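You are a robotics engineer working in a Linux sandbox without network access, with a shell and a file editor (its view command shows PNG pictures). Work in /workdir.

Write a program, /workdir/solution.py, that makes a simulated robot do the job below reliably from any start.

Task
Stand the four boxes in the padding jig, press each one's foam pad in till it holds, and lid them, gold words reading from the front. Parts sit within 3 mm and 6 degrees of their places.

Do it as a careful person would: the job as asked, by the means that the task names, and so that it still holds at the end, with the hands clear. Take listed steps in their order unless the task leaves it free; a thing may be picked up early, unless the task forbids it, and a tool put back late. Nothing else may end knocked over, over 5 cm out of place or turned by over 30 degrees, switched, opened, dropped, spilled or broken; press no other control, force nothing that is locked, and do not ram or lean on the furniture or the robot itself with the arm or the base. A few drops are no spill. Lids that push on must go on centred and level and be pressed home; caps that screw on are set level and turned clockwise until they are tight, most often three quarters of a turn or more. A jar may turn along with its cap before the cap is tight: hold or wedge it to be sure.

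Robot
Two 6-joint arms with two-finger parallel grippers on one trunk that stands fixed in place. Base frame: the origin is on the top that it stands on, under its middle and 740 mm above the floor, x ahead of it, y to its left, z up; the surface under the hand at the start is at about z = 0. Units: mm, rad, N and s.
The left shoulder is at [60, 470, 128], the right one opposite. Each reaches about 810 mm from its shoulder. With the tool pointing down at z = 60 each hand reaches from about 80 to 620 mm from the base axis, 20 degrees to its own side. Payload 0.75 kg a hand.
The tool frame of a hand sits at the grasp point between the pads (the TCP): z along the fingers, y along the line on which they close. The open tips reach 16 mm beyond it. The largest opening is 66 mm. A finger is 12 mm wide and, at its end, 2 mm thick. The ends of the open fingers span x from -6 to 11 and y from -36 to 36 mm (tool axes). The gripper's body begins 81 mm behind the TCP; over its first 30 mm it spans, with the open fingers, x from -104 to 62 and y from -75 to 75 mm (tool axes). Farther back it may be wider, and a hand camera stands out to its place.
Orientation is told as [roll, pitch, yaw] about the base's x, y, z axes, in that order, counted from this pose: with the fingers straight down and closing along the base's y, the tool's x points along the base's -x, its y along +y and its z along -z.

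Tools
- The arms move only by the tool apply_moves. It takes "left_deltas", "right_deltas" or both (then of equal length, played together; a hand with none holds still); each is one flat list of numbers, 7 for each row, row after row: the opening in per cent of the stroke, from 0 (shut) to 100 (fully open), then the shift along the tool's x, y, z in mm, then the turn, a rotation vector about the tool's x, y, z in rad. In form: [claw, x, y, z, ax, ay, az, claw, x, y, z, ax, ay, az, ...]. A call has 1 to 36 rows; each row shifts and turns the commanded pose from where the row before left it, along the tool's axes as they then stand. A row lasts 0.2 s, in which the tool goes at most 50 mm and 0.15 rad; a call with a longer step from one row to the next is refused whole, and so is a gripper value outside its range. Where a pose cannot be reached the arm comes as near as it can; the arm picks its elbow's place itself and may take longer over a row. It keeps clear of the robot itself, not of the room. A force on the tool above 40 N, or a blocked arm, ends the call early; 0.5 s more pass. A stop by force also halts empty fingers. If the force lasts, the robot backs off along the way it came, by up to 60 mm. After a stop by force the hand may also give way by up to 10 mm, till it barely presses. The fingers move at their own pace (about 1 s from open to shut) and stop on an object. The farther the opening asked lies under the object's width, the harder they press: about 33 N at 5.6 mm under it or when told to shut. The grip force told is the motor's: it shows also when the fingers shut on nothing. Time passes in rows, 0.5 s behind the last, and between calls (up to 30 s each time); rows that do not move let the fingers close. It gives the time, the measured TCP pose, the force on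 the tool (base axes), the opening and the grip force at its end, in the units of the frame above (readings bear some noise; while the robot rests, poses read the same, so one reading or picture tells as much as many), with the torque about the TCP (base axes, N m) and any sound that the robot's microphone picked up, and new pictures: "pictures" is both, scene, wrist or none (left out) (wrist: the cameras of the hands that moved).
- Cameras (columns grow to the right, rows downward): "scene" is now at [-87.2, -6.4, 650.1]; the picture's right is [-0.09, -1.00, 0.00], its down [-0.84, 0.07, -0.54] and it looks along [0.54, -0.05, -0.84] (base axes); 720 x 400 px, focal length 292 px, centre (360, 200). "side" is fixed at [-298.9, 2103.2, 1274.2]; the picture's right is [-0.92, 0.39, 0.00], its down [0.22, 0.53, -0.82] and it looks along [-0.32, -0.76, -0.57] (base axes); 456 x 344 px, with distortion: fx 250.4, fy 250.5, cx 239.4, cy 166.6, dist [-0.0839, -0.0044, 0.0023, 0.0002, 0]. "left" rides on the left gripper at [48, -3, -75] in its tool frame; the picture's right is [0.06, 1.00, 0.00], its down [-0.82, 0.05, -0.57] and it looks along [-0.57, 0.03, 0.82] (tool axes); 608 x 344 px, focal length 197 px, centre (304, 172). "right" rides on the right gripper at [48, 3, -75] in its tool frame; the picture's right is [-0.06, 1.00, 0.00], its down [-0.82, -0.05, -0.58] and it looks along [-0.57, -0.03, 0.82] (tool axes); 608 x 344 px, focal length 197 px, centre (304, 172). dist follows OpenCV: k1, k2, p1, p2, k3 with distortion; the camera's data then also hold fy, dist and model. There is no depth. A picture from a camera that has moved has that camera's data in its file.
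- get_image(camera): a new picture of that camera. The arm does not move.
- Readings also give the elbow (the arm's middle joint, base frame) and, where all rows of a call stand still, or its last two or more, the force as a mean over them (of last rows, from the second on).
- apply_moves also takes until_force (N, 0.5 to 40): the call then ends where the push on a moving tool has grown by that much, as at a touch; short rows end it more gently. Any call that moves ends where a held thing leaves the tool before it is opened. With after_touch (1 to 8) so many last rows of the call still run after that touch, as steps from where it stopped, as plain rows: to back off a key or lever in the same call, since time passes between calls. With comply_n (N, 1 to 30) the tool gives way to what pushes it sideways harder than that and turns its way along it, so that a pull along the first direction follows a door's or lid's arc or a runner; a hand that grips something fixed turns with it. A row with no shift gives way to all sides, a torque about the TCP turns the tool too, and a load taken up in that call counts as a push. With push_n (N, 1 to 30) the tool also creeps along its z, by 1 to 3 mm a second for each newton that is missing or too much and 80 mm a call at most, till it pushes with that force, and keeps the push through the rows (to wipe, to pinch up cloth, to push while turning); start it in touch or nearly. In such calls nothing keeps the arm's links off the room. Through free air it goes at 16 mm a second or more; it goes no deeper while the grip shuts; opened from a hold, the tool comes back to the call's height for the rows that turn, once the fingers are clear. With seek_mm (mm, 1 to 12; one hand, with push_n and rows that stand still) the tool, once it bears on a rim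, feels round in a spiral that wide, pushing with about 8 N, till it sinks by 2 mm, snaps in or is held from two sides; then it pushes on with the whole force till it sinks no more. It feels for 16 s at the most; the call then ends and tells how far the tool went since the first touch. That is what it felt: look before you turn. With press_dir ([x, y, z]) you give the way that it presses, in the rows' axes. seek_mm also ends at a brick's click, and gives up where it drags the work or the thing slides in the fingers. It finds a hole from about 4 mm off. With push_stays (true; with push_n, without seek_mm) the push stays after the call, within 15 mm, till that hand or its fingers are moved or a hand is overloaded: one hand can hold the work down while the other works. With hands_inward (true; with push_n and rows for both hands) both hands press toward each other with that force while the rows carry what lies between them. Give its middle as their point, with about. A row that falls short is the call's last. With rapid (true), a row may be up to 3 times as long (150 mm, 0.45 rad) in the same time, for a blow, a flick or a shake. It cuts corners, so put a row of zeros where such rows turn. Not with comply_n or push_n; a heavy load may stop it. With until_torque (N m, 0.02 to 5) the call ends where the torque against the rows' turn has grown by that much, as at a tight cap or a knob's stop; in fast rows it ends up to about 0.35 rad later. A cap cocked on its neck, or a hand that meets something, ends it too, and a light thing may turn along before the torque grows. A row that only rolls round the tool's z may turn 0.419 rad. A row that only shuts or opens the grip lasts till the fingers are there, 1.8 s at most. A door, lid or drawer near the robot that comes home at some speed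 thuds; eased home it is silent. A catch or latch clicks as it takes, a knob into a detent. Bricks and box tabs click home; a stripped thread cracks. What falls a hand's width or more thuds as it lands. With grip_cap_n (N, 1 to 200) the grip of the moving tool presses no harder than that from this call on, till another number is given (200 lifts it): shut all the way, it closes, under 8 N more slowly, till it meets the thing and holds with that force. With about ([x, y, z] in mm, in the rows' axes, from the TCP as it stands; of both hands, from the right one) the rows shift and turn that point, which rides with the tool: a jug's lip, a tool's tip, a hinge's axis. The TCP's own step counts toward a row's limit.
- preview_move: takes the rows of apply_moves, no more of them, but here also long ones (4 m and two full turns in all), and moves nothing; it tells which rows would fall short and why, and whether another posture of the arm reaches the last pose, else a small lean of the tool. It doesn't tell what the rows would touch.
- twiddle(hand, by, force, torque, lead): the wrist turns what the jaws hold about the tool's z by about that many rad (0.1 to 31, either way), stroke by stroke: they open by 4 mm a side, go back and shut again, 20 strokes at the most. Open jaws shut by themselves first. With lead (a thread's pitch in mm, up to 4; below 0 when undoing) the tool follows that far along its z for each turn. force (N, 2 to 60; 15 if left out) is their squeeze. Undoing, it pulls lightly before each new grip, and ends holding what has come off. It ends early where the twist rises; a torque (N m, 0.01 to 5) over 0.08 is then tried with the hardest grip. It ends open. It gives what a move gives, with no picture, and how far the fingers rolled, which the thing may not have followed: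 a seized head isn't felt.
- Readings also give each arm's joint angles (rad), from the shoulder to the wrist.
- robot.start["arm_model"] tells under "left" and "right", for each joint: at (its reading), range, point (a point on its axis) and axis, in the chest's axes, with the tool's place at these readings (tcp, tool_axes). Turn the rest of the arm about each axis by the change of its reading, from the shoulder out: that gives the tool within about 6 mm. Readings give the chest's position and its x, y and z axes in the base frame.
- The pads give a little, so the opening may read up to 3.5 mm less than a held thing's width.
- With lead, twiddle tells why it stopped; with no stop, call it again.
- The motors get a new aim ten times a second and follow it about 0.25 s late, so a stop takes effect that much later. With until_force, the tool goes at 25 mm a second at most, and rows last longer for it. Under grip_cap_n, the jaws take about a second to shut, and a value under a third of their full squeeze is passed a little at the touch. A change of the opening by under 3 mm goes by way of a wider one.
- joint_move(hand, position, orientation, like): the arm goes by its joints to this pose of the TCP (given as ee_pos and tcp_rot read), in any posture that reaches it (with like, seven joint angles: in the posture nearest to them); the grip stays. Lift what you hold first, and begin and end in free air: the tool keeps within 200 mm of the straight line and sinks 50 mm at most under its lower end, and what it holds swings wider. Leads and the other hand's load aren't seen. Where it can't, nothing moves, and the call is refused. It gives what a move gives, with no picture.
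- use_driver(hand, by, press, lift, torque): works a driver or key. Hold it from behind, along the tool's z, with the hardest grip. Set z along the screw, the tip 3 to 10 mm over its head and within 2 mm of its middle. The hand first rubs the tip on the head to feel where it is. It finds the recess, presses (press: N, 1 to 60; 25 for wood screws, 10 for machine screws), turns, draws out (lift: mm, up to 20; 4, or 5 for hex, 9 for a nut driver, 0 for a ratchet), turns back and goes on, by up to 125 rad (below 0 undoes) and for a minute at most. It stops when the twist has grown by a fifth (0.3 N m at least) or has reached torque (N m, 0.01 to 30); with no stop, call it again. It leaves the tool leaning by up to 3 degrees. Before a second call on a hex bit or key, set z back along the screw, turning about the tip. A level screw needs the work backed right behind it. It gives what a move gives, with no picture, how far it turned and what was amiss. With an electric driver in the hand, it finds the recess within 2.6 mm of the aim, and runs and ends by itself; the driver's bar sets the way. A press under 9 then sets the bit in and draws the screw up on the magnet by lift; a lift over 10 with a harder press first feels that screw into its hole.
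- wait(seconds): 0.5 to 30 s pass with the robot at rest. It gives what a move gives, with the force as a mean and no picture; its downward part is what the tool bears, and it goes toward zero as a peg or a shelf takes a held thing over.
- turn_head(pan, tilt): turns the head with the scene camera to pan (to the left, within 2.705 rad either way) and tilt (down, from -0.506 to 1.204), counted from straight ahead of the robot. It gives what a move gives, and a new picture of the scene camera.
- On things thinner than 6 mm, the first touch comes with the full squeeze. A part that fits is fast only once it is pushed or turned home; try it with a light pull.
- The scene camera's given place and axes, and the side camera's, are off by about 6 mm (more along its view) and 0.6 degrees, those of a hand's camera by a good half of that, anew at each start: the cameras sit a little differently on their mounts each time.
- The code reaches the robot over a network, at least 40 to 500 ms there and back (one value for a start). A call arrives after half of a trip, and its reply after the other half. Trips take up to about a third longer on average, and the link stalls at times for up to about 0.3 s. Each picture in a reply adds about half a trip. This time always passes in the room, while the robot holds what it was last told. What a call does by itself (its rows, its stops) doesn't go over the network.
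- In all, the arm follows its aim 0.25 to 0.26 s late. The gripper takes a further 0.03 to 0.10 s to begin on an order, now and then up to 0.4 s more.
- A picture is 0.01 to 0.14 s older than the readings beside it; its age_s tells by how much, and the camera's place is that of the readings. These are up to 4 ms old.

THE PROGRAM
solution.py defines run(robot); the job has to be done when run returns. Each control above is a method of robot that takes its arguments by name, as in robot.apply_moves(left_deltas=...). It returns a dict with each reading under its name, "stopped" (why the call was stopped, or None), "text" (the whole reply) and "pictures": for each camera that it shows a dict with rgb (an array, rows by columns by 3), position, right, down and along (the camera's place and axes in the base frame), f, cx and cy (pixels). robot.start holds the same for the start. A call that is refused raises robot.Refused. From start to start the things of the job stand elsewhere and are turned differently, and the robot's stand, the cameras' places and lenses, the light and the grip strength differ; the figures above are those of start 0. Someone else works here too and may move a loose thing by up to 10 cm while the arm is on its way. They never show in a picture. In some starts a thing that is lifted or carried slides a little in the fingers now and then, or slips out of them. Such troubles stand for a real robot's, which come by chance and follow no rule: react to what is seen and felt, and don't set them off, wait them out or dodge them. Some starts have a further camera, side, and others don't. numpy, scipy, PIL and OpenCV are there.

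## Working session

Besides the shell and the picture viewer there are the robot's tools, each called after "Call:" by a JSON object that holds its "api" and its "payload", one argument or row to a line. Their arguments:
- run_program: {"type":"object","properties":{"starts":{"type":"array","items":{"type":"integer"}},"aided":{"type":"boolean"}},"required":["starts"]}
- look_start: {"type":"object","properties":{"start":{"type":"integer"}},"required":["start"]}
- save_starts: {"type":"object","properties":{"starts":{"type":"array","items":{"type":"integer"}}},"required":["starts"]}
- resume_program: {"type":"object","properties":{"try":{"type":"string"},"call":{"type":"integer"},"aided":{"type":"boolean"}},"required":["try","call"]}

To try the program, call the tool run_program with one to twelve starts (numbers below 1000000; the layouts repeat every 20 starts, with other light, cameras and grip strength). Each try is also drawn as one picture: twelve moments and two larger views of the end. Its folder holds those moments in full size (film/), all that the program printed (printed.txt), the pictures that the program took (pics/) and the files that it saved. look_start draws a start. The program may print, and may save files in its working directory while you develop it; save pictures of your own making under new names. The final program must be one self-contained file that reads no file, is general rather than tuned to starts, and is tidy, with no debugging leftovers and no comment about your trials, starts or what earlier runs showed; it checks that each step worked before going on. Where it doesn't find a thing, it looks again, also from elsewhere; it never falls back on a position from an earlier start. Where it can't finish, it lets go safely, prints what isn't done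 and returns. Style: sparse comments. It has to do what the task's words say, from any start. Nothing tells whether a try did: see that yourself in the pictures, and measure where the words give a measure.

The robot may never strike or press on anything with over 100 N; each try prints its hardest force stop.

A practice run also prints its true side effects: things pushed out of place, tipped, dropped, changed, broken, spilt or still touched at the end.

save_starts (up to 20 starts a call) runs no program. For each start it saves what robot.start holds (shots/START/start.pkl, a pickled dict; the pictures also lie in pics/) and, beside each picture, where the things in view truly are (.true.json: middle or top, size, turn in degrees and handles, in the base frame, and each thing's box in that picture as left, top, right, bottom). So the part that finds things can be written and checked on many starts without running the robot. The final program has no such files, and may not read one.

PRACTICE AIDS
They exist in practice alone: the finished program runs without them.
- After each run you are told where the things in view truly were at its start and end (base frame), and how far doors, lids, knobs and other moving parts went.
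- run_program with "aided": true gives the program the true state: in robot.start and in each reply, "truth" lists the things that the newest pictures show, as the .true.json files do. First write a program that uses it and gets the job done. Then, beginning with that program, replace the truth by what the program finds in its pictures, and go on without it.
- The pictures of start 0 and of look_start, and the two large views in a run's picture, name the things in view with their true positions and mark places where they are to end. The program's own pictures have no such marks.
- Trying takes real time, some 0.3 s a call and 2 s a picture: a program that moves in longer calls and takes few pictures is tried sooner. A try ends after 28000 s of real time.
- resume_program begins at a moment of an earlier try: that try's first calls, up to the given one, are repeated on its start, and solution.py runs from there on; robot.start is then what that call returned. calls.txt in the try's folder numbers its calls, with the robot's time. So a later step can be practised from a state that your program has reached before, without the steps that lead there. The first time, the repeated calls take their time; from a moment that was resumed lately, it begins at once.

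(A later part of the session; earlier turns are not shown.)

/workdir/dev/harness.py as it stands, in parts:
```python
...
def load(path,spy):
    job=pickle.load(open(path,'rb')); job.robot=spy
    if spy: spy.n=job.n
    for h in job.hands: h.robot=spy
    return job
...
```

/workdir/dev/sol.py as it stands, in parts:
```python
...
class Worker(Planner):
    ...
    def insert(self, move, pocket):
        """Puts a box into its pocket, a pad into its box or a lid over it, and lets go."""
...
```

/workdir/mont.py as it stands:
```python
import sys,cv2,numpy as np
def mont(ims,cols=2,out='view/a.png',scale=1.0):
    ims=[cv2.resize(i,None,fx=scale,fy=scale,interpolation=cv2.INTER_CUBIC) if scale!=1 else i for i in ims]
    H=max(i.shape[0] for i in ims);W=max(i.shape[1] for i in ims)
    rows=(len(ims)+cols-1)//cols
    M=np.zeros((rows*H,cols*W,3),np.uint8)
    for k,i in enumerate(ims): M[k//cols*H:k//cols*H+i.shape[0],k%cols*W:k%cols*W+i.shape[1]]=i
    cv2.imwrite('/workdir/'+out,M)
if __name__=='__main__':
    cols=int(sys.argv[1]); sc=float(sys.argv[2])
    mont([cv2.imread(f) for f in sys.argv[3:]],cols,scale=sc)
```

Call:
{"api": "run_program", "payload": {
  "starts": [208,209,210,211,212,213,214,215,216,217,218,219]
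}}

```text
start 208: the program ran to its end; ended at 978 s after 377 calls; force stops 0; side effects: none; picture: runs/038_start208/film.png
truly, at the start (base frame, mm): 
truly, at the end (base frame, mm): ring box middle [268.0, -6.0, 26.0], turned 90.0 degrees; ring box lid middle [268.0, 85.0, 35.0], turned -90.0 degrees; ring box middle [268.0, 85.0, 26.0], turned 90.0 degrees; ring box lid middle [268.0, -6.0, 35.0], turned -90.0 degrees; earring box middle [360.0, -6.0, 23.0], turned 90.0 degrees; earring box lid middle [361.0, 84.0, 31.0], turned -90.0 degrees; earring box middle [361.0, 84.0, 23.0], turned 90.0 degrees; earring box lid middle [360.0, -6.0, 31.0], turned -90.0 degrees; earring pad middle [360.0, -6.0, 19.0], turned 90.0 degrees; clamp frame middle [334.0, 538.0, 16.0], turned 0.0 degrees; frame rest middle [334.0, 538.0, 6.0], turned -90.0 degrees; spacer middle [249.0, 630.0, 11.0], turned -86.0 degrees; long divider middle [249.0, -633.0, 19.0], turned 0.0 degrees; thumb nut middle [319.0, 625.0, 7.0], turned 90.0 degrees; short divider middle [249.0, -665.0, 19.0], turned 0.0 degrees; divider holder middle [249.0, -665.0, 8.0], turned -90.0 degrees
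The ring box is in its place.
The ring box is in its place.
The earring box is in its place.
The earring box is in its place.
The ring pad is in its place.
The ring pad is in its place.
The earring pad is in its place.
Trouble: the earring pad slipped out of the fingers.
The earring pad is in its place.
The ring lid is in its place.
The ring lid is in its place.
The earring lid is in its place.
The earring lid is in its place.
All four boxes are padded and lidded.

start 209: the program ran to its end; ended at 870 s after 345 calls; force stops 0; side effects: none; picture: runs/038_start209/film.png
truly, at the start (base frame, mm): ring box middle [292.0, 199.0, 17.0], turned -117.0 degrees; ring box lid middle [142.0, -137.0, 10.0], turned -90.0 degrees; ring box middle [262.0, 383.0, 17.0], turned -140.0 degrees; ring box lid middle [195.0, -306.0, 10.0], turned 21.0 degrees; earring box middle [405.0, 208.0, 14.0], turned -95.0 degrees; earring box lid middle [444.0, -202.0, 8.0], turned -97.0 degrees; earring box middle [385.0, 404.0, 25.0], turned 101.0 degrees; earring box lid middle [358.0, -292.0, 8.0], turned 84.0 degrees; ring pad middle [141.0, 217.0, 9.0], turned -57.0 degrees; ring pad middle [311.0, -182.0, 9.0], turned -50.0 degrees; earring pad middle [344.0, 289.0, 8.0], turned -79.0 degrees; earring pad middle [344.0, -91.0, 8.0], turned -88.0 degrees; leaflet middle [578.0, 120.0, 133.0], turned -86.0 degrees; clamp frame middle [334.0, 538.0, 16.0], turned 0.0 degrees; frame rest middle [334.0, 538.0, 6.0], turned -90.0 degrees
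truly, at the end (base frame, mm): ring box middle [268.0, -5.0, 26.0], turned -90.0 degrees; ring box lid middle [268.0, 86.0, 35.0], turned -90.0 degrees; ring box middle [269.0, 85.0, 26.0], turned 90.0 degrees; ring box lid middle [268.0, -4.0, 35.0], turned -90.0 degrees; earring box middle [361.0, -4.0, 23.0], turned 90.0 degrees; earring box lid middle [360.0, 86.0, 31.0], turned -90.0 degrees; earring box middle [360.0, 85.0, 23.0], turned -90.0 degrees; earring box lid middle [362.0, -4.0, 31.0], turned -89.0 degrees; ring pad middle [269.0, 85.0, 20.0], turned 90.0 degrees; ring pad middle [268.0, -5.0, 20.0], turned -90.0 degrees; earring pad middle [360.0, 85.0, 19.0], turned -90.0 degrees; clamp frame middle [334.0, 538.0, 16.0], turned 0.0 degrees; frame rest middle [334.0, 538.0, 6.0], turned -90.0 degrees; long divider middle [249.0, -633.0, 19.0], turned 0.0 degrees; spacer middle [249.0, 630.0, 11.0], turned -86.0 degrees; short divider middle [249.0, -665.0, 19.0], turned 0.0 degrees
The ring box is in its place.
The ring box is in its place.
The earring box is in its place.
Trouble: the earring box is not where it was.
The earring box is in its place.
The ring pad is in its place.
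The ring pad is in its place.
The earring pad is in its place.
The earring pad is in its place.
The ring lid is in its place.
Trouble: the ring lid is not where it was.
The ring lid is in its place.
The earring lid is in its place.
The earring lid is in its place.
All four boxes are padded and lidded.

start 210: the program ran to its end; ended at 859 s after 336 calls; force stops 0; side effects: none; picture: runs/038_start210/film.png
truly, at the start (base frame, mm): ring box middle [160.0, 104.0, 17.0], turned 66.0 degrees; ring box lid middle [185.0, -203.0, 10.0], turned -62.0 degrees; ring box middle [323.0, 414.0, 17.0], turned -112.0 degrees; ring box lid middle [222.0, -289.0, 10.0], turned -7.0 degrees; earring box middle [410.0, 201.0, 14.0], turned -128.0 degrees; earring box lid middle [363.0, -206.0, 8.0], turned -98.0 degrees; earring box middle [450.0, 366.0, 25.0], turned 94.0 degrees; earring box lid middle [438.0, -333.0, 8.0], turned -117.0 degrees; ring pad middle [243.0, 280.0, 9.0], turned -111.0 degrees; ring pad middle [252.0, -83.0, 9.0], turned -98.0 degrees; earring pad middle [290.0, 197.0, 8.0], turned -74.0 degrees; earring pad middle [389.0, -104.0, 8.0], turned -100.0 degrees; leaflet middle [592.0, 33.0, 133.0], turned -96.0 degrees; clamp frame middle [334.0, 538.0, 16.0], turned 0.0 degrees; frame rest middle [334.0, 538.0, 6.0], turned -90.0 degrees; thumb nut middle [319.0, 625.0, 7.0], turned 90.0 degrees
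truly, at the end (base frame, mm): ring box middle [268.0, -5.0, 26.0], turned 90.0 degrees; ring box lid middle [268.0, 84.0, 35.0], turned -90.0 degrees; ring box middle [268.0, 84.0, 26.0], turned 90.0 degrees; ring box lid middle [268.0, -5.0, 35.0], turned -90.0 degrees; earring box middle [361.0, -5.0, 23.0], turned 90.0 degrees; earring box lid middle [360.0, 86.0, 31.0], turned -90.0 degrees; earring box middle [360.0, 85.0, 23.0], turned 90.0 degrees; earring box lid middle [362.0, -5.0, 31.0], turned -90.0 degrees; ring pad middle [268.0, -5.0, 20.0], turned -90.0 degrees; earring pad middle [360.0, 85.0, 19.0], turned -90.0 degrees; clamp frame middle [334.0, 538.0, 16.0], turned 0.0 degrees; frame rest middle [334.0, 538.0, 6.0], turned -90.0 degrees; spacer middle [249.0, 630.0, 11.0], turned -86.0 degrees; long divider middle [249.0, -633.0, 19.0], turned 0.0 degrees; thumb nut middle [319.0, 625.0, 7.0], turned 90.0 degrees; short divider middle [249.0, -665.0, 19.0], turned 0.0 degrees
The ring box is in its place.
The ring box is in its place.
The earring box is in its place.
Trouble: the earring box is not where it was.
Trouble: the earring box is not where it was.
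The earring box is in its place.
The ring pad is in its place.
The ring pad is in its place.
The earring pad is in its place.
The earring pad is in its place.
The ring lid is in its place.
The ring lid is in its place.
The earring lid is in its place.
The earring lid is in its place.
All four boxes are padded and lidded.

start 211: the program ran to its end; ended at 995 s after 354 calls; force stops 0; side effects: none; picture: runs/038_start211/film.png
truly, at the start (base frame, mm): 
truly, at the end (base frame, mm): ring box middle [218.0, -6.0, 26.0], turned -180.0 degrees; ring box lid middle [218.0, 86.0, 35.0], turned -90.0 degrees; ring box middle [218.0, 86.0, 26.0], turned 0.0 degrees; ring box lid middle [218.0, -5.0, 35.0], turned -90.0 degrees; earring box middle [311.0, -5.0, 23.0], turned -90.0 degrees; earring box lid middle [310.0, 85.0, 31.0], turned -90.0 degrees; earring box middle [310.0, 85.0, 23.0], turned -90.0 degrees; earring box lid middle [311.0, -6.0, 31.0], turned -90.0 degrees; ring pad middle [218.0, -6.0, 20.0], turned -90.0 degrees; earring pad middle [310.0, 85.0, 19.0], turned -89.0 degrees; earring pad middle [311.0, -5.0, 19.0], turned 90.0 degrees; clamp frame middle [284.0, 538.0, 16.0], turned 0.0 degrees; frame rest middle [284.0, 538.0, 6.0], turned -90.0 degrees; long divider middle [199.0, -633.0, 19.0], turned 0.0 degrees; spacer middle [199.0, 630.0, 11.0], turned -86.0 degrees; thumb nut middle [269.0, 625.0, 7.0], turned 90.0 degrees
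Trouble: the ring box slipped out of the fingers.
The ring box is in its place.
The ring box is in its place.
The earring box is in its place.
The earring box is in its place.
The ring pad is in its place.
The ring pad is in its place.
The earring pad is in its place.
The earring pad is in its place.
The ring lid is in its place.
The ring lid is in its place.
Trouble: the earring lid slipped out of the fingers.
The earring lid is in its place.
The earring lid is in its place.
All four boxes are padded and lidded.

start 212: the program ran to its end; ended at 854 s after 339 calls; force stops 0; side effects: none; picture: runs/038_start212/film.png
truly, at the start (base frame, mm): ring box middle [140.0, 75.0, 17.0], turned -154.0 degrees; ring box lid middle [142.0, -226.0, 10.0], turned -127.0 degrees; ring box middle [182.0, 267.0, 17.0], turned -103.0 degrees; ring box lid middle [324.0, -338.0, 10.0], turned -6.0 degrees; earring box middle [398.0, 126.0, 14.0], turned -92.0 degrees; earring box lid middle [397.0, -256.0, 8.0], turned -84.0 degrees; earring box middle [488.0, 306.0, 25.0], turned 67.0 degrees; earring box lid middle [465.0, -352.0, 8.0], turned 104.0 degrees; ring pad middle [327.0, 240.0, 9.0], turned -127.0 degrees; ring pad middle [186.0, -62.0, 9.0], turned -118.0 degrees; earring pad middle [275.0, 160.0, 8.0], turned -96.0 degrees; earring pad middle [337.0, -174.0, 8.0], turned -84.0 degrees; leaflet middle [601.0, -47.0, 133.0], turned -92.0 degrees; clamp frame middle [334.0, 488.0, 16.0], turned 0.0 degrees; frame rest middle [334.0, 488.0, 6.0], turned -90.0 degrees
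truly, at the end (base frame, mm): ring box middle [268.0, -55.0, 26.0], turned -90.0 degrees; ring box lid middle [268.0, 35.0, 35.0], turned -90.0 degrees; ring box middle [268.0, 36.0, 26.0], turned 90.0 degrees; ring box lid middle [268.0, -54.0, 35.0], turned -90.0 degrees; earring box middle [360.0, -55.0, 23.0], turned -90.0 degrees; earring box lid middle [362.0, 35.0, 31.0], turned -90.0 degrees; earring box middle [362.0, 34.0, 23.0], turned -90.0 degrees; earring box lid middle [360.0, -55.0, 31.0], turned -90.0 degrees; earring pad middle [362.0, 34.0, 19.0], turned -90.0 degrees; earring pad middle [360.0, -55.0, 19.0], turned -90.0 degrees; clamp frame middle [334.0, 488.0, 16.0], turned 0.0 degrees; frame rest middle [334.0, 488.0, 6.0], turned -90.0 degrees; spacer middle [249.0, 580.0, 11.0], turned -86.0 degrees; thumb nut middle [319.0, 575.0, 7.0], turned 90.0 degrees; thumb nut middle [389.0, 575.0, 7.0], turned 90.0 degrees; long divider middle [249.0, -683.0, 19.0], turned 0.0 degrees
The ring box is in its place.
The ring box is in its place.
Trouble: the earring box is not where it was.
The earring box is in its place.
The earring box is in its place.
The ring pad is in its place.
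The ring pad is in its place.
The earring pad is in its place.
The earring pad is in its place.
The ring lid is in its place.
The ring lid is in its place.
The earring lid is in its place.
The earring lid is in its place.
All four boxes are padded and lidded.

start 213: the program ran to its end; ended at 1052 s after 383 calls; force stops 0; side effects: none; picture: runs/038_start213/film.png
truly, at the start (base frame, mm): ring box middle [224.0, 203.0, 17.0], turned -120.0 degrees; ring box lid middle [230.0, -196.0, 10.0], turned -109.0 degrees; ring box middle [241.0, 397.0, 17.0], turned -76.0 degrees; ring box lid middle [155.0, -292.0, 10.0], turned 4.0 degrees; earring box middle [376.0, 198.0, 14.0], turned -141.0 degrees; earring box lid middle [452.0, -214.0, 8.0], turned -82.0 degrees; earring box middle [493.0, 348.0, 25.0], turned 107.0 degrees; earring box lid middle [408.0, -306.0, 8.0], turned -78.0 degrees; ring pad middle [140.0, 223.0, 9.0], turned -98.0 degrees; ring pad middle [191.0, -19.0, 9.0], turned -97.0 degrees; earring pad middle [363.0, 295.0, 8.0], turned -76.0 degrees; earring pad middle [383.0, -113.0, 8.0], turned -63.0 degrees; leaflet middle [552.0, 75.0, 133.0], turned -91.0 degrees; clamp frame middle [334.0, 538.0, 16.0], turned 0.0 degrees; frame rest middle [334.0, 538.0, 6.0], turned -90.0 degrees; thumb nut middle [319.0, 625.0, 7.0], turned 90.0 degrees
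truly, at the end (base frame, mm): ring box middle [269.0, -5.0, 26.0], turned -90.0 degrees; ring box lid middle [268.0, 86.0, 35.0], turned -90.0 degrees; ring box lid middle [269.0, -4.0, 35.0], turned -90.0 degrees; earring box middle [361.0, -5.0, 23.0], turned 90.0 degrees; earring box lid middle [360.0, 84.0, 31.0], turned -90.0 degrees; earring box middle [360.0, 85.0, 23.0], turned 90.0 degrees; earring box lid middle [360.0, -5.0, 31.0], turned -90.0 degrees; clamp frame middle [334.0, 538.0, 16.0], turned 0.0 degrees; frame rest middle [334.0, 538.0, 6.0], turned -90.0 degrees; spacer middle [249.0, 630.0, 11.0], turned -86.0 degrees; long divider middle [249.0, -633.0, 19.0], turned 0.0 degrees; thumb nut middle [319.0, 625.0, 7.0], turned 90.0 degrees; short divider middle [249.0, -665.0, 19.0], turned 0.0 degrees; divider holder middle [249.0, -665.0, 8.0], turned -90.0 degrees; thumb nut middle [389.0, 625.0, 7.0], turned 90.0 degrees; short divider middle [249.0, -697.0, 19.0], turned 0.0 degrees
The ring box is in its place.
Trouble: the ring box is not where it was.
The ring box is in its place.
The earring box is in its place.
The earring box is in its place.
The ring pad is in its place.
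The ring pad is in its place.
The earring pad is in its place.
The earring pad is in its place.
The ring lid is in its place.
The ring lid is in its place.
The earring lid is in its place.
The earring lid is in its place.
All four boxes are padded and lidded.

start 214: the program ran to its end; ended at 755 s after 303 calls; force stops 0; side effects: none; picture: runs/038_start214/film.png
truly, at the start (base frame, mm): ring box middle [170.0, 21.0, 17.0], turned -28.0 degrees; ring box lid middle [158.0, -314.0, 10.0], turned -60.0 degrees; ring box middle [216.0, 294.0, 17.0], turned -111.0 degrees; ring box lid middle [298.0, -325.0, 10.0], turned -20.0 degrees; earring box middle [387.0, 115.0, 14.0], turned -79.0 degrees; earring box lid middle [449.0, -297.0, 8.0], turned -80.0 degrees; earring box middle [394.0, 322.0, 25.0], turned -97.0 degrees; earring box lid middle [390.0, -437.0, 8.0], turned 172.0 degrees; ring pad middle [272.0, 107.0, 9.0], turned -92.0 degrees; ring pad middle [178.0, -218.0, 9.0], turned -61.0 degrees; earring pad middle [416.0, 226.0, 8.0], turned -98.0 degrees; earring pad middle [470.0, -202.0, 8.0], turned -88.0 degrees; leaflet middle [587.0, 67.0, 133.0], turned -92.0 degrees; clamp frame middle [334.0, 438.0, 16.0], turned 0.0 degrees; frame rest middle [334.0, 438.0, 6.0], turned -90.0 degrees
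truly, at the end (base frame, mm): ring box middle [268.0, -105.0, 26.0], turned 0.0 degrees; ring box lid middle [268.0, -15.0, 35.0], turned -90.0 degrees; ring box middle [268.0, -15.0, 26.0], turned 90.0 degrees; ring box lid middle [268.0, -105.0, 35.0], turned -90.0 degrees; earring box middle [360.0, -105.0, 23.0], turned -90.0 degrees; earring box lid middle [361.0, -14.0, 31.0], turned -90.0 degrees; earring box middle [361.0, -15.0, 23.0], turned -90.0 degrees; earring box lid middle [360.0, -105.0, 31.0], turned -90.0 degrees; ring pad middle [268.0, -15.0, 20.0], turned 90.0 degrees; earring pad middle [361.0, -15.0, 19.0], turned 90.0 degrees; earring pad middle [360.0, -105.0, 19.0], turned -90.0 degrees; spacer middle [249.0, 530.0, 11.0], turned -86.0 degrees; clamp frame middle [334.0, 438.0, 16.0], turned 0.0 degrees; frame rest middle [334.0, 438.0, 6.0], turned -90.0 degrees; thumb nut middle [319.0, 525.0, 7.0], turned 90.0 degrees; thumb nut middle [389.0, 525.0, 7.0], turned 90.0 degrees
The ring box is in its place.
The ring box is in its place.
The earring box is in its place.
The earring box is in its place.
The ring pad is in its place.
The ring pad is in its place.
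The earring pad is in its place.
The earring pad is in its place.
The ring lid is in its place.
The ring lid is in its place.
The earring lid is in its place.
The earring lid is in its place.
All four boxes are padded and lidded.

start 215: the program ran to its end; ended at 1091 s after 371 calls; force stops 0; side effects: none; picture: runs/038_start215/film.png
truly, at the start (base frame, mm): ring box middle [168.0, 98.0, 17.0], turned -49.0 degrees; ring box lid middle [184.0, -218.0, 10.0], turned -82.0 degrees; ring box middle [176.0, 295.0, 17.0], turned -86.0 degrees; ring box lid middle [222.0, -433.0, 10.0], turned 31.0 degrees; earring box middle [353.0, 99.0, 14.0], turned -156.0 degrees; earring box lid middle [387.0, -307.0, 8.0], turned -79.0 degrees; earring box middle [406.0, 306.0, 25.0], turned 79.0 degrees; earring box lid middle [360.0, -413.0, 8.0], turned 98.0 degrees; ring pad middle [230.0, 208.0, 9.0], turned 113.0 degrees; ring pad middle [336.0, -210.0, 9.0], turned -88.0 degrees; earring pad middle [337.0, 217.0, 8.0], turned -81.0 degrees; earring pad middle [416.0, -219.0, 8.0], turned -86.0 degrees; leaflet middle [612.0, -38.0, 133.0], turned -96.0 degrees; clamp frame middle [334.0, 438.0, 16.0], turned 0.0 degrees; frame rest middle [334.0, 438.0, 6.0], turned -90.0 degrees
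truly, at the end (base frame, mm): ring box middle [268.0, -106.0, 26.0], turned -90.0 degrees; ring box lid middle [268.0, -16.0, 35.0], turned -90.0 degrees; ring box middle [268.0, -16.0, 26.0], turned 0.0 degrees; ring box lid middle [269.0, -106.0, 35.0], turned -90.0 degrees; earring box middle [361.0, -105.0, 23.0], turned 90.0 degrees; earring box lid middle [360.0, -15.0, 31.0], turned -90.0 degrees; earring box middle [360.0, -16.0, 23.0], turned 90.0 degrees; earring box lid middle [362.0, -105.0, 31.0], turned -90.0 degrees; ring pad middle [268.0, -16.0, 20.0], turned 90.0 degrees; ring pad middle [268.0, -106.0, 20.0], turned -90.0 degrees; earring pad middle [360.0, -16.0, 19.0], turned 90.0 degrees; earring pad middle [361.0, -105.0, 19.0], turned -91.0 degrees; spacer middle [249.0, 530.0, 11.0], turned -86.0 degrees; clamp frame middle [334.0, 438.0, 16.0], turned 0.0 degrees; thumb nut middle [319.0, 525.0, 7.0], turned 90.0 degrees; frame rest middle [334.0, 438.0, 6.0], turned -90.0 degrees
The ring box is in its place.
The ring box is in its place.
The earring box is in its place.
Trouble: the left arm was held up.
The earring box is in its place.
The ring pad is in its place.
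The ring pad is in its place.
The earring pad is in its place.
The earring pad is in its place.
The ring lid is in its place.
The ring lid is in its place.
The earring lid is in its place.
The earring lid is in its place.
All four boxes are padded and lidded.

start 216: the program ran to its end; ended at 920 s after 321 calls; force stops 0; side effects: none; picture: runs/038_start216/film.png
truly, at the start (base frame, mm): 
truly, at the end (base frame, mm): ring box middle [268.0, -105.0, 26.0], turned 0.0 degrees; ring box lid middle [268.0, -16.0, 35.0], turned -90.0 degrees; ring box middle [268.0, -16.0, 26.0], turned -90.0 degrees; ring box lid middle [268.0, -105.0, 35.0], turned -90.0 degrees; earring box middle [361.0, -104.0, 23.0], turned -90.0 degrees; earring box lid middle [360.0, -16.0, 31.0], turned -90.0 degrees; earring box middle [360.0, -15.0, 23.0], turned 90.0 degrees; earring box lid middle [361.0, -103.0, 31.0], turned -90.0 degrees; ring pad middle [268.0, -16.0, 20.0], turned 91.0 degrees; ring pad middle [268.0, -105.0, 20.0], turned -90.0 degrees; earring pad middle [360.0, -15.0, 19.0], turned -90.0 degrees; earring pad middle [361.0, -104.0, 19.0], turned -90.0 degrees; spacer middle [249.0, 530.0, 11.0], turned -86.0 degrees; clamp frame middle [334.0, 438.0, 16.0], turned 0.0 degrees; thumb nut middle [319.0, 525.0, 7.0], turned 90.0 degrees; frame rest middle [334.0, 438.0, 6.0], turned -90.0 degrees
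The ring box is in its place.
The ring box is in its place.
The earring box is in its place.
The earring box is in its place.
The ring pad is in its place.
The ring pad is in its place.
The earring pad is in its place.
The earring pad is in its place.
The ring lid is in its place.
The ring lid is in its place.
The earring lid is in its place.
The earring lid is in its place.
All four boxes are padded and lidded.

start 217: the program ran to its end; ended at 770 s after 306 calls; force stops 0; side effects: none; picture: runs/038_start217/film.png
truly, at the start (base frame, mm): ring box middle [120.0, -16.0, 17.0], turned -93.0 degrees; ring box lid middle [214.0, -292.0, 10.0], turned -72.0 degrees; ring box middle [347.0, 270.0, 17.0], turned -103.0 degrees; ring box lid middle [131.0, -315.0, 10.0], turned 2.0 degrees; earring box middle [362.0, 91.0, 14.0], turned -87.0 degrees; earring box lid middle [373.0, -302.0, 8.0], turned -98.0 degrees; earring box middle [441.0, 301.0, 25.0], turned 106.0 degrees; earring box lid middle [421.0, -412.0, 8.0], turned -122.0 degrees; ring pad middle [238.0, 171.0, 9.0], turned -130.0 degrees; ring pad middle [206.0, -171.0, 9.0], turned -53.0 degrees; earring pad middle [374.0, 178.0, 8.0], turned -77.0 degrees; earring pad middle [354.0, -197.0, 8.0], turned -91.0 degrees; leaflet middle [547.0, -24.0, 133.0], turned -94.0 degrees; clamp frame middle [334.0, 438.0, 16.0], turned 0.0 degrees; frame rest middle [334.0, 438.0, 6.0], turned -90.0 degrees
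truly, at the end (base frame, mm): ring box middle [269.0, -104.0, 26.0], turned -90.0 degrees; ring box lid middle [268.0, -16.0, 35.0], turned -90.0 degrees; ring box middle [268.0, -16.0, 26.0], turned 90.0 degrees; ring box lid middle [268.0, -105.0, 35.0], turned -90.0 degrees; earring box middle [361.0, -106.0, 23.0], turned -90.0 degrees; earring box lid middle [360.0, -16.0, 31.0], turned -90.0 degrees; earring box middle [360.0, -15.0, 23.0], turned 90.0 degrees; earring box lid middle [360.0, -106.0, 31.0], turned -90.0 degrees; ring pad middle [268.0, -16.0, 20.0], turned -90.0 degrees; earring pad middle [360.0, -15.0, 19.0], turned 90.0 degrees; earring pad middle [361.0, -106.0, 19.0], turned -90.0 degrees; spacer middle [249.0, 530.0, 11.0], turned -86.0 degrees; clamp frame middle [334.0, 438.0, 16.0], turned 0.0 degrees; thumb nut middle [319.0, 525.0, 7.0], turned 90.0 degrees; frame rest middle [334.0, 438.0, 6.0], turned -90.0 degrees; thumb nut middle [389.0, 525.0, 7.0], turned 90.0 degrees
The ring box is in its place.
The ring box is in its place.
The earring box is in its place.
Trouble: the earring box is not where it was.
The earring box is in its place.
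The ring pad is in its place.
The ring pad is in its place.
The earring pad is in its place.
The earring pad is in its place.
The ring lid is in its place.
The ring lid is in its place.
The earring lid is in its place.
The earring lid is in its place.
All four boxes are padded and lidded.

start 218: the program ran to its end; ended at 954 s after 354 calls; force stops 0; side effects: none; picture: runs/038_start218/film.png
truly, at the start (base frame, mm): ring box middle [208.0, 213.0, 17.0], turned -103.0 degrees; ring box lid middle [194.0, -217.0, 10.0], turned -92.0 degrees; ring box middle [120.0, 321.0, 17.0], turned -121.0 degrees; ring box lid middle [131.0, -326.0, 10.0], turned -26.0 degrees; earring box middle [397.0, 182.0, 14.0], turned -62.0 degrees; earring box lid middle [345.0, -208.0, 8.0], turned -79.0 degrees; earring box middle [334.0, 389.0, 25.0], turned 77.0 degrees; earring box lid middle [377.0, -325.0, 8.0], turned 74.0 degrees; ring pad middle [102.0, 167.0, 9.0], turned -126.0 degrees; ring pad middle [232.0, -111.0, 9.0], turned -72.0 degrees; earring pad middle [326.0, 303.0, 8.0], turned -56.0 degrees; earring pad middle [330.0, -107.0, 8.0], turned 105.0 degrees; leaflet middle [565.0, -48.0, 133.0], turned -92.0 degrees; clamp frame middle [284.0, 538.0, 16.0], turned 0.0 degrees; frame rest middle [284.0, 538.0, 6.0], turned -90.0 degrees; thumb nut middle [339.0, 625.0, 7.0], turned 90.0 degrees
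truly, at the end (base frame, mm): ring box middle [218.0, -5.0, 26.0], turned -90.0 degrees; ring box lid middle [218.0, 85.0, 35.0], turned -90.0 degrees; ring box middle [218.0, 85.0, 26.0], turned 90.0 degrees; ring box lid middle [218.0, -4.0, 35.0], turned -90.0 degrees; earring box middle [311.0, -5.0, 23.0], turned 90.0 degrees; earring box lid middle [310.0, 86.0, 31.0], turned -90.0 degrees; earring box middle [310.0, 86.0, 23.0], turned -90.0 degrees; earring box lid middle [311.0, -5.0, 31.0], turned -90.0 degrees; ring pad middle [218.0, -5.0, 20.0], turned 90.0 degrees; earring pad middle [311.0, -5.0, 19.0], turned 90.0 degrees; clamp frame middle [284.0, 538.0, 16.0], turned 0.0 degrees; frame rest middle [284.0, 538.0, 6.0], turned -90.0 degrees; thumb nut middle [269.0, 625.0, 7.0], turned 90.0 degrees; spacer middle [199.0, 630.0, 11.0], turned -86.0 degrees; long divider middle [199.0, -633.0, 19.0], turned 0.0 degrees; thumb nut middle [339.0, 625.0, 7.0], turned 90.0 degrees
The ring box is in its place.
The ring box is in its place.
The earring box is in its place.
The earring box is in its place.
The ring pad is in its place.
The ring pad is in its place.
The earring pad is in its place.
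The earring pad is in its place.
The ring lid is in its place.
The ring lid is in its place.
The earring lid is in its place.
The earring lid is in its place.
All four boxes are padded and lidded.

start 219: the program ran to its end; ended at 861 s after 338 calls; force stops 0; side effects: none; picture: runs/038_start219/film.png
truly, at the start (base frame, mm): ring box middle [209.0, 197.0, 17.0], turned -47.0 degrees; ring box lid middle [125.0, -167.0, 10.0], turned -75.0 degrees; ring box middle [188.0, 401.0, 17.0], turned -95.0 degrees; ring box lid middle [158.0, -262.0, 10.0], turned -13.0 degrees; earring box middle [326.0, 194.0, 14.0], turned -116.0 degrees; earring box lid middle [427.0, -131.0, 8.0], turned -88.0 degrees; earring box middle [328.0, 365.0, 25.0], turned 71.0 degrees; earring box lid middle [379.0, -234.0, 8.0], turned 73.0 degrees; ring pad middle [126.0, 274.0, 9.0], turned -111.0 degrees; ring pad middle [110.0, -72.0, 9.0], turned -84.0 degrees; earring pad middle [324.0, 284.0, 8.0], turned -99.0 degrees; earring pad middle [290.0, -95.0, 8.0], turned -102.0 degrees; long divider middle [199.0, -633.0, 19.0], turned 0.0 degrees; short divider middle [199.0, -665.0, 19.0], turned 0.0 degrees; leaflet middle [526.0, 144.0, 133.0], turned -81.0 degrees; divider holder middle [199.0, -665.0, 8.0], turned -90.0 degrees
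truly, at the end (base frame, mm): ring box middle [218.0, -6.0, 26.0], turned 0.0 degrees; ring box lid middle [218.0, 86.0, 35.0], turned -90.0 degrees; ring box middle [218.0, 86.0, 26.0], turned 90.0 degrees; ring box lid middle [218.0, -6.0, 35.0], turned -90.0 degrees; earring box middle [311.0, -4.0, 23.0], turned 90.0 degrees; earring box lid middle [310.0, 86.0, 31.0], turned -90.0 degrees; earring box middle [310.0, 86.0, 23.0], turned -90.0 degrees; earring box lid middle [312.0, -4.0, 31.0], turned -90.0 degrees; earring pad middle [311.0, -4.0, 19.0], turned -90.0 degrees; clamp frame middle [284.0, 538.0, 16.0], turned 0.0 degrees; frame rest middle [284.0, 538.0, 6.0], turned -90.0 degrees; thumb nut middle [269.0, 625.0, 7.0], turned 90.0 degrees; spacer middle [199.0, 630.0, 11.0], turned -86.0 degrees; long divider middle [199.0, -633.0, 19.0], turned 0.0 degrees; thumb nut middle [339.0, 625.0, 7.0], turned 90.0 degrees; short divider middle [199.0, -665.0, 19.0], turned 0.0 degrees
The ring box is in its place.
Trouble: the ring box is out of reach.
The ring box is in its place.
The earring box is in its place.
The earring box is in its place.
The ring pad is in its place.
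The ring pad is in its place.
The earring pad is in its place.
The earring pad is in its place.
The ring lid is in its place.
The ring lid is in its place.
Trouble: the earring lid is not where it was.
The earring lid is in its place.
The earring lid is in its place.
All four boxes are padded and lidded.
```

```bash
cd /workdir && cat > dev/t47.py <<'E'
import json,glob,cv2,numpy as np,sys,os
sys.path.insert(0,'/workdir'); from mont import mont
J={208:(268,-5),209:(268,-5),210:(268,-5),211:(218,-5),212:(268,-55),213:(268,-5),214:(268,-105),215:(268,-105),216:(268,-105),217:(268,-105),218:(218,-5),219:(218,-5)}
ims=[]
for s,(x,y) in J.items():
    fs=sorted(f for f in glob.glob(f'/workdir/runs/038_start{s}/pics/*.png') if 'left' in f or 'right' in f)
    js=[json.load(open(f[:-4]+'.json')) for f in fs]
    for p in ((x,y,29),(x,y+90,29),(x+92,y,27),(x+92,y+90,27)):
        best=None
        for f,j in zip(fs,js):
            c=np.array([j['right'],j['down'],j['along']])@(np.array(p)-j['position'])
            if not 105<c[2]<150: continue
            u,v=j['f']*c[:2]/c[2]+(j['cx'],j['cy'])
            if abs(u-304)>35 or not 60<v<150: continue
            im=cv2.imread(f); u,v=int(u),int(v)
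            if im[v-14:v+14,u-14:u+14].max(2).mean()<60:
                best=cv2.getRectSubPix(im,(150,170),(u,v)); n=os.path.basename(f)[:3]
        if best is None: best=np.zeros((170,150,3),'u1'); n='none'
        best=((best/255.)**.6*255).astype('u1'); cv2.putText(best,f'{s}/{n}',(2,12),0,.4,(0,255,255),1); ims.append(best)
mont(ims,8,out='view/e.png',scale=1.1)
E
python3 dev/t47.py; grep -n "held up" -B22 -A6 dev/p5_hand.py; ls runs/038_start215/pics | grep png | sed -n 30,75p | tr '\n' ' '; echo; ls runs/038_start219/pics | grep png | sed -n 8,45p | tr '\n' ' '
```

```text
196-            self.command, self.synced = order, True
197-
198-    def draw_in(self):
199-        """Raises the arm from the shoulder and folds it, which it can do from any posture."""
200-        folded = np.array([self.q[0], 0.1, 1.3, 0, 1.74, self.q[5]])
201-        for q in (0.8 * self.q + 0.2 * folded - np.array([0, 0.15, 0, 0, 0, 0]), folded):
202-            self.jump(self.chain.forward(q)[0])
203-        self.lag = np.zeros(6)
204-
205-    def approach(self, goal, via=(), **options):
206-        """Comes down on a pose, and learns how far the joints trail."""
207-        if not self.synced:
208-            self.jump(self.command)
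209-        order = self.order_for(goal)
210-        above = self.chain.forward(self.solve(order)[0] - RUN_UP)[0]
211-        above = nudged(order, gap(self.chain.forward(self.solve(order)[0])[0], above))
212-        orders, at = [], self.command
213-        for stop in [self.order_for(pose) for pose in via] + [above]:
214-            orders += self.route(at, stop)
215-            at = stop
216-        orders += [nudged(above, gap(above, order) * t) for t in (0, 0.25, 0.5, 0.75, 1, 1)]
217-        if not self.play(orders, **options):
218:            raise Trouble(f'the {self.side} arm was held up')
219-        lag = np.linalg.solve(self.chain.forward(self.q)[1], gap(order, self.read))
220-        self.visits = self.visits + 1 if np.linalg.norm(goal[:3, 3] - self.visited) < 45 else 1
221-        self.visited = goal[:3, 3]
222-        if abs(lag).max() < 0.06:
223-            self.lag += max(0.9 / self.visits, 0.3) * (lag - self.lag)
224-        else:
078_right.png 081_left.png 082_left.png 085_left.png 088_left.png 090_left.png 095_left.png 096_left.png 099_left.png 102_left.png 105_left.png 111_left.png 113_left.png 116_left.png 119_left.png 123_left.png 125_left.png 127_left.png 130_left.png 132_right.png 135_right.png 138_right.png 141_right.png 144_right.png 145_right.png 148_right.png 152_left.png 155_left.png 158_left.png 159_left.png 165_left.png 166_left.png 168_left.png 172_left.png 173_left.png 176_left.png 185_scene.png 186_left.png 188_left.png 191_left.png 194_left.png 196_left.png 197_left.png 200_left.png 203_right.png 205_right.png 
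014_right.png 018_left.png 019_left.png 024_left.png 027_left.png 029_left.png 033_left.png 034_left.png 038_left.png 044_scene.png 045_left.png 049_left.png 052_left.png 054_left.png 059_left.png 061_left.png 065_left.png 069_left.png 070_left.png 076_left.png 079_left.png 082_left.png 085_left.png 090_left.png 091_left.png 095_left.png 096_left.png 099_left.png 102_left.png 103_left.png 108_left.png 110_left.png 112_left.png 115_left.png 116_left.png 119_left.png 122_left.png 123_left.png 
```

View /workdir/view/e.png

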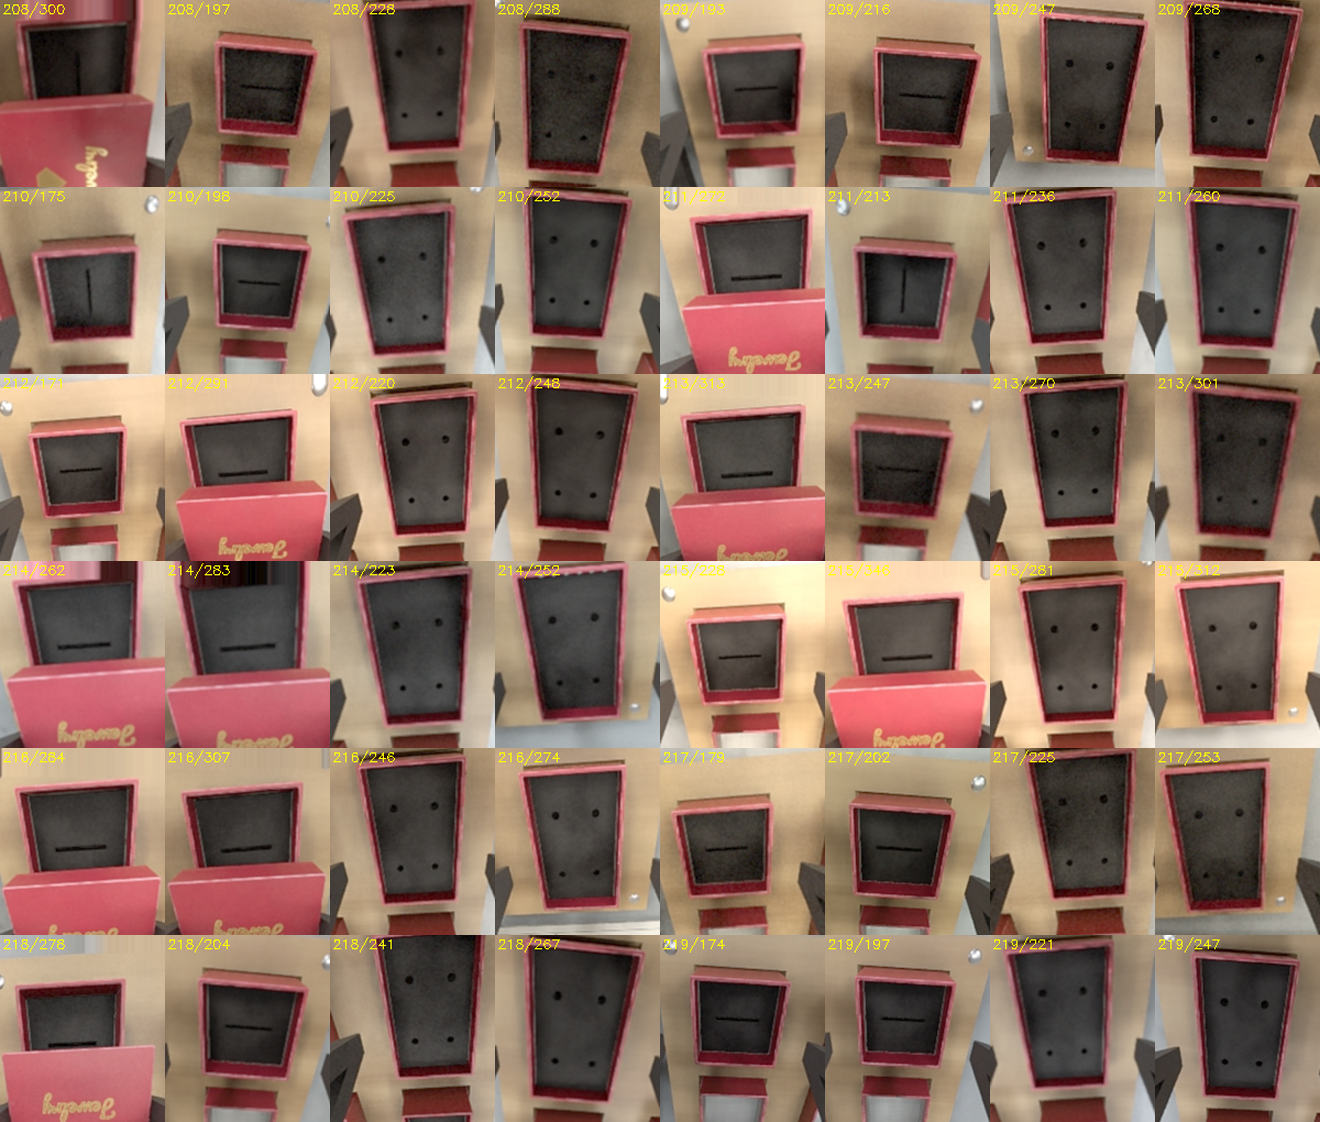

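```bash
cd /workdir && sed -n 120,196p dev/p5_hand.py; P=runs/038_start215/pics; Q=runs/038_start219/pics; python3 mont.py 2 0.9 $P/172_left.png $P/173_left.png $P/176_left.png $P/185_scene.png $Q/038_left.png $Q/044_scene.png; cp view/a.png view/f.png; awk '$1>=135 && $1<=158' runs/038_start215/calls.txt | tr '\n' ';'
```

```text
        H = self.sensitivity(q)
        q = q - np.clip(np.linalg.lstsq(H[:, :6], H @ self.error, rcond=None)[0], -0.25, 0.25)
        return nudged(goal, -self.sensitivity(q) @ (self.error + np.r_[self.lag, 0, 0, 0]))

    def route(self, a, b):
        """Poses on a straight line, the tool turning the way that its joints allow."""
        qa, qb = self.solve(a)[0], self.solve(b)[0]
        middle = self.chain.forward((qa + qb) / 2)[0]
        span = max(np.linalg.norm(gap(a, b)[:3]) / 40, 2 * np.linalg.norm(gap(a, middle)[3:]) / 0.13)
        count = int(span + 2.5)
        pace = np.minimum(np.minimum(np.arange(count) + 1, count - np.arange(count)), 2)
        poses = []
        for t in np.cumsum(pace)[:-1] / pace.sum():
            R = self.chain.forward(qa + t * (qb - qa))[0][:3, :3]
            poses.append(frame(R, a[:3, 3] + t * (b[:3, 3] - a[:3, 3])))
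        return poses + [b]

    def play(self, orders, **options):
        """Moves through commanded poses. Tells whether the arm went all the way."""
        rows = []
        for order in orders:
            step = gap(self.command, order)
            count = int(max(np.linalg.norm(step[:3]) / 48, np.linalg.norm(step[3:]) / 0.145)) + 1
            for _ in range(count):
                new = nudged(self.command, step / count)
                d = inv(self.command) @ new
                rows.append(([100 * self.opening / STROKE, *d[:3, 3], *turn_of(d[:3, :3])], new))
                self.command = new
        self.parked = False
        pictures = options.pop('pictures', 'none')
        for i in range(0, len(rows), 36):
            deltas = [float(v) for row, _ in rows[i:i + 36] for v in row]
            last = i + 36 >= len(rows)
            self.note(self.robot.apply_moves(**{self.side + '_deltas': deltas}, **options,
                                             pictures=pictures if last else 'none'))
            short = any('out of reach' in key for key in self.reply)
            if short or self.reply['stopped']:
                self.command = self.read
                self.synced = False
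            if self.load and ('left the tool' in (self.reply['stopped'] or '') or not self.holds()):
                raise Trouble(f'the {self.load} slipped out of the fingers', self.let_go())
            if short or self.reply['stopped']:
                return False
        return True

    def holds(self):
        return abs(self.width + 1 - abs(self.grip[1, :3]) @ self.load.size) < 4

    def take(self, part, grip):
        self.load, self.grip = part, grip
        part.held, part.astray, part.slack = True, False, 2.0
        if not self.holds():
            raise Trouble(f'the fingers did not close on the {part}', self.let_go())

    def let_go(self):
        part, self.load = self.load, None
        part.held, part.slack = False, 2.0
        return part

    def shift(self, d, rows=1, **options):
        return self.play([shifted(self.command, np.multiply(d, (i + 1) / rows)) for i in range(rows)], **options)

    def lift(self, height, **options):
        """Goes straight up, after taking up the play of the joints that turn back."""
        J = self.chain.forward(self.q)[1]
        travel = np.linalg.solve(J, np.r_[0, 0, height, 0, 0, 0])
        start = nudged(self.command, J @ (-np.sign(RUN_UP) * BACKLASH * (travel * np.sign(RUN_UP) < -0.005)))
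        return self.play([shifted(start, Z * height * t) for t in (0, 0.2, 0.55, 1)], **options)

    def jump(self, order):
        """Goes to a commanded pose by the joints, which also makes the command known again."""
        like = np.insert(self.solve(order)[0], 2, 0)
        angles = Rotation.from_matrix(order[:3, :3] @ DOWN).as_euler('xyz')
        with suppress(self.robot.Refused):
            self.note(self.robot.joint_move(hand=self.side, position=order[:3, 3].tolist(),
                                            orientation=angles.tolist(), like=like.tolist()))
            self.command, self.synced = order, True
135 408.2 s apply_moves;136 410.0 s apply_moves;137 413.9 s apply_moves;138 415.8 s apply_moves;139 417.0 s joint_move;140 421.6 s apply_moves;141 423.9 s apply_moves;142 425.4 s apply_moves;143 427.2 s apply_moves;144 428.4 s apply_moves;145 430.2 s apply_moves;146 438.4 s apply_moves;147 440.4 s apply_moves;148 441.8 s turn_head;149 450.4 s apply_moves;150 453.6 s apply_moves;151 454.8 s apply_moves;152 456.8 s apply_moves;153 459.0 s apply_moves;154 460.7 s apply_moves;155 469.2 s apply_moves;156 470.5 s apply_moves;157 473.6 s apply_moves;158 474.8 s apply_moves;
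```

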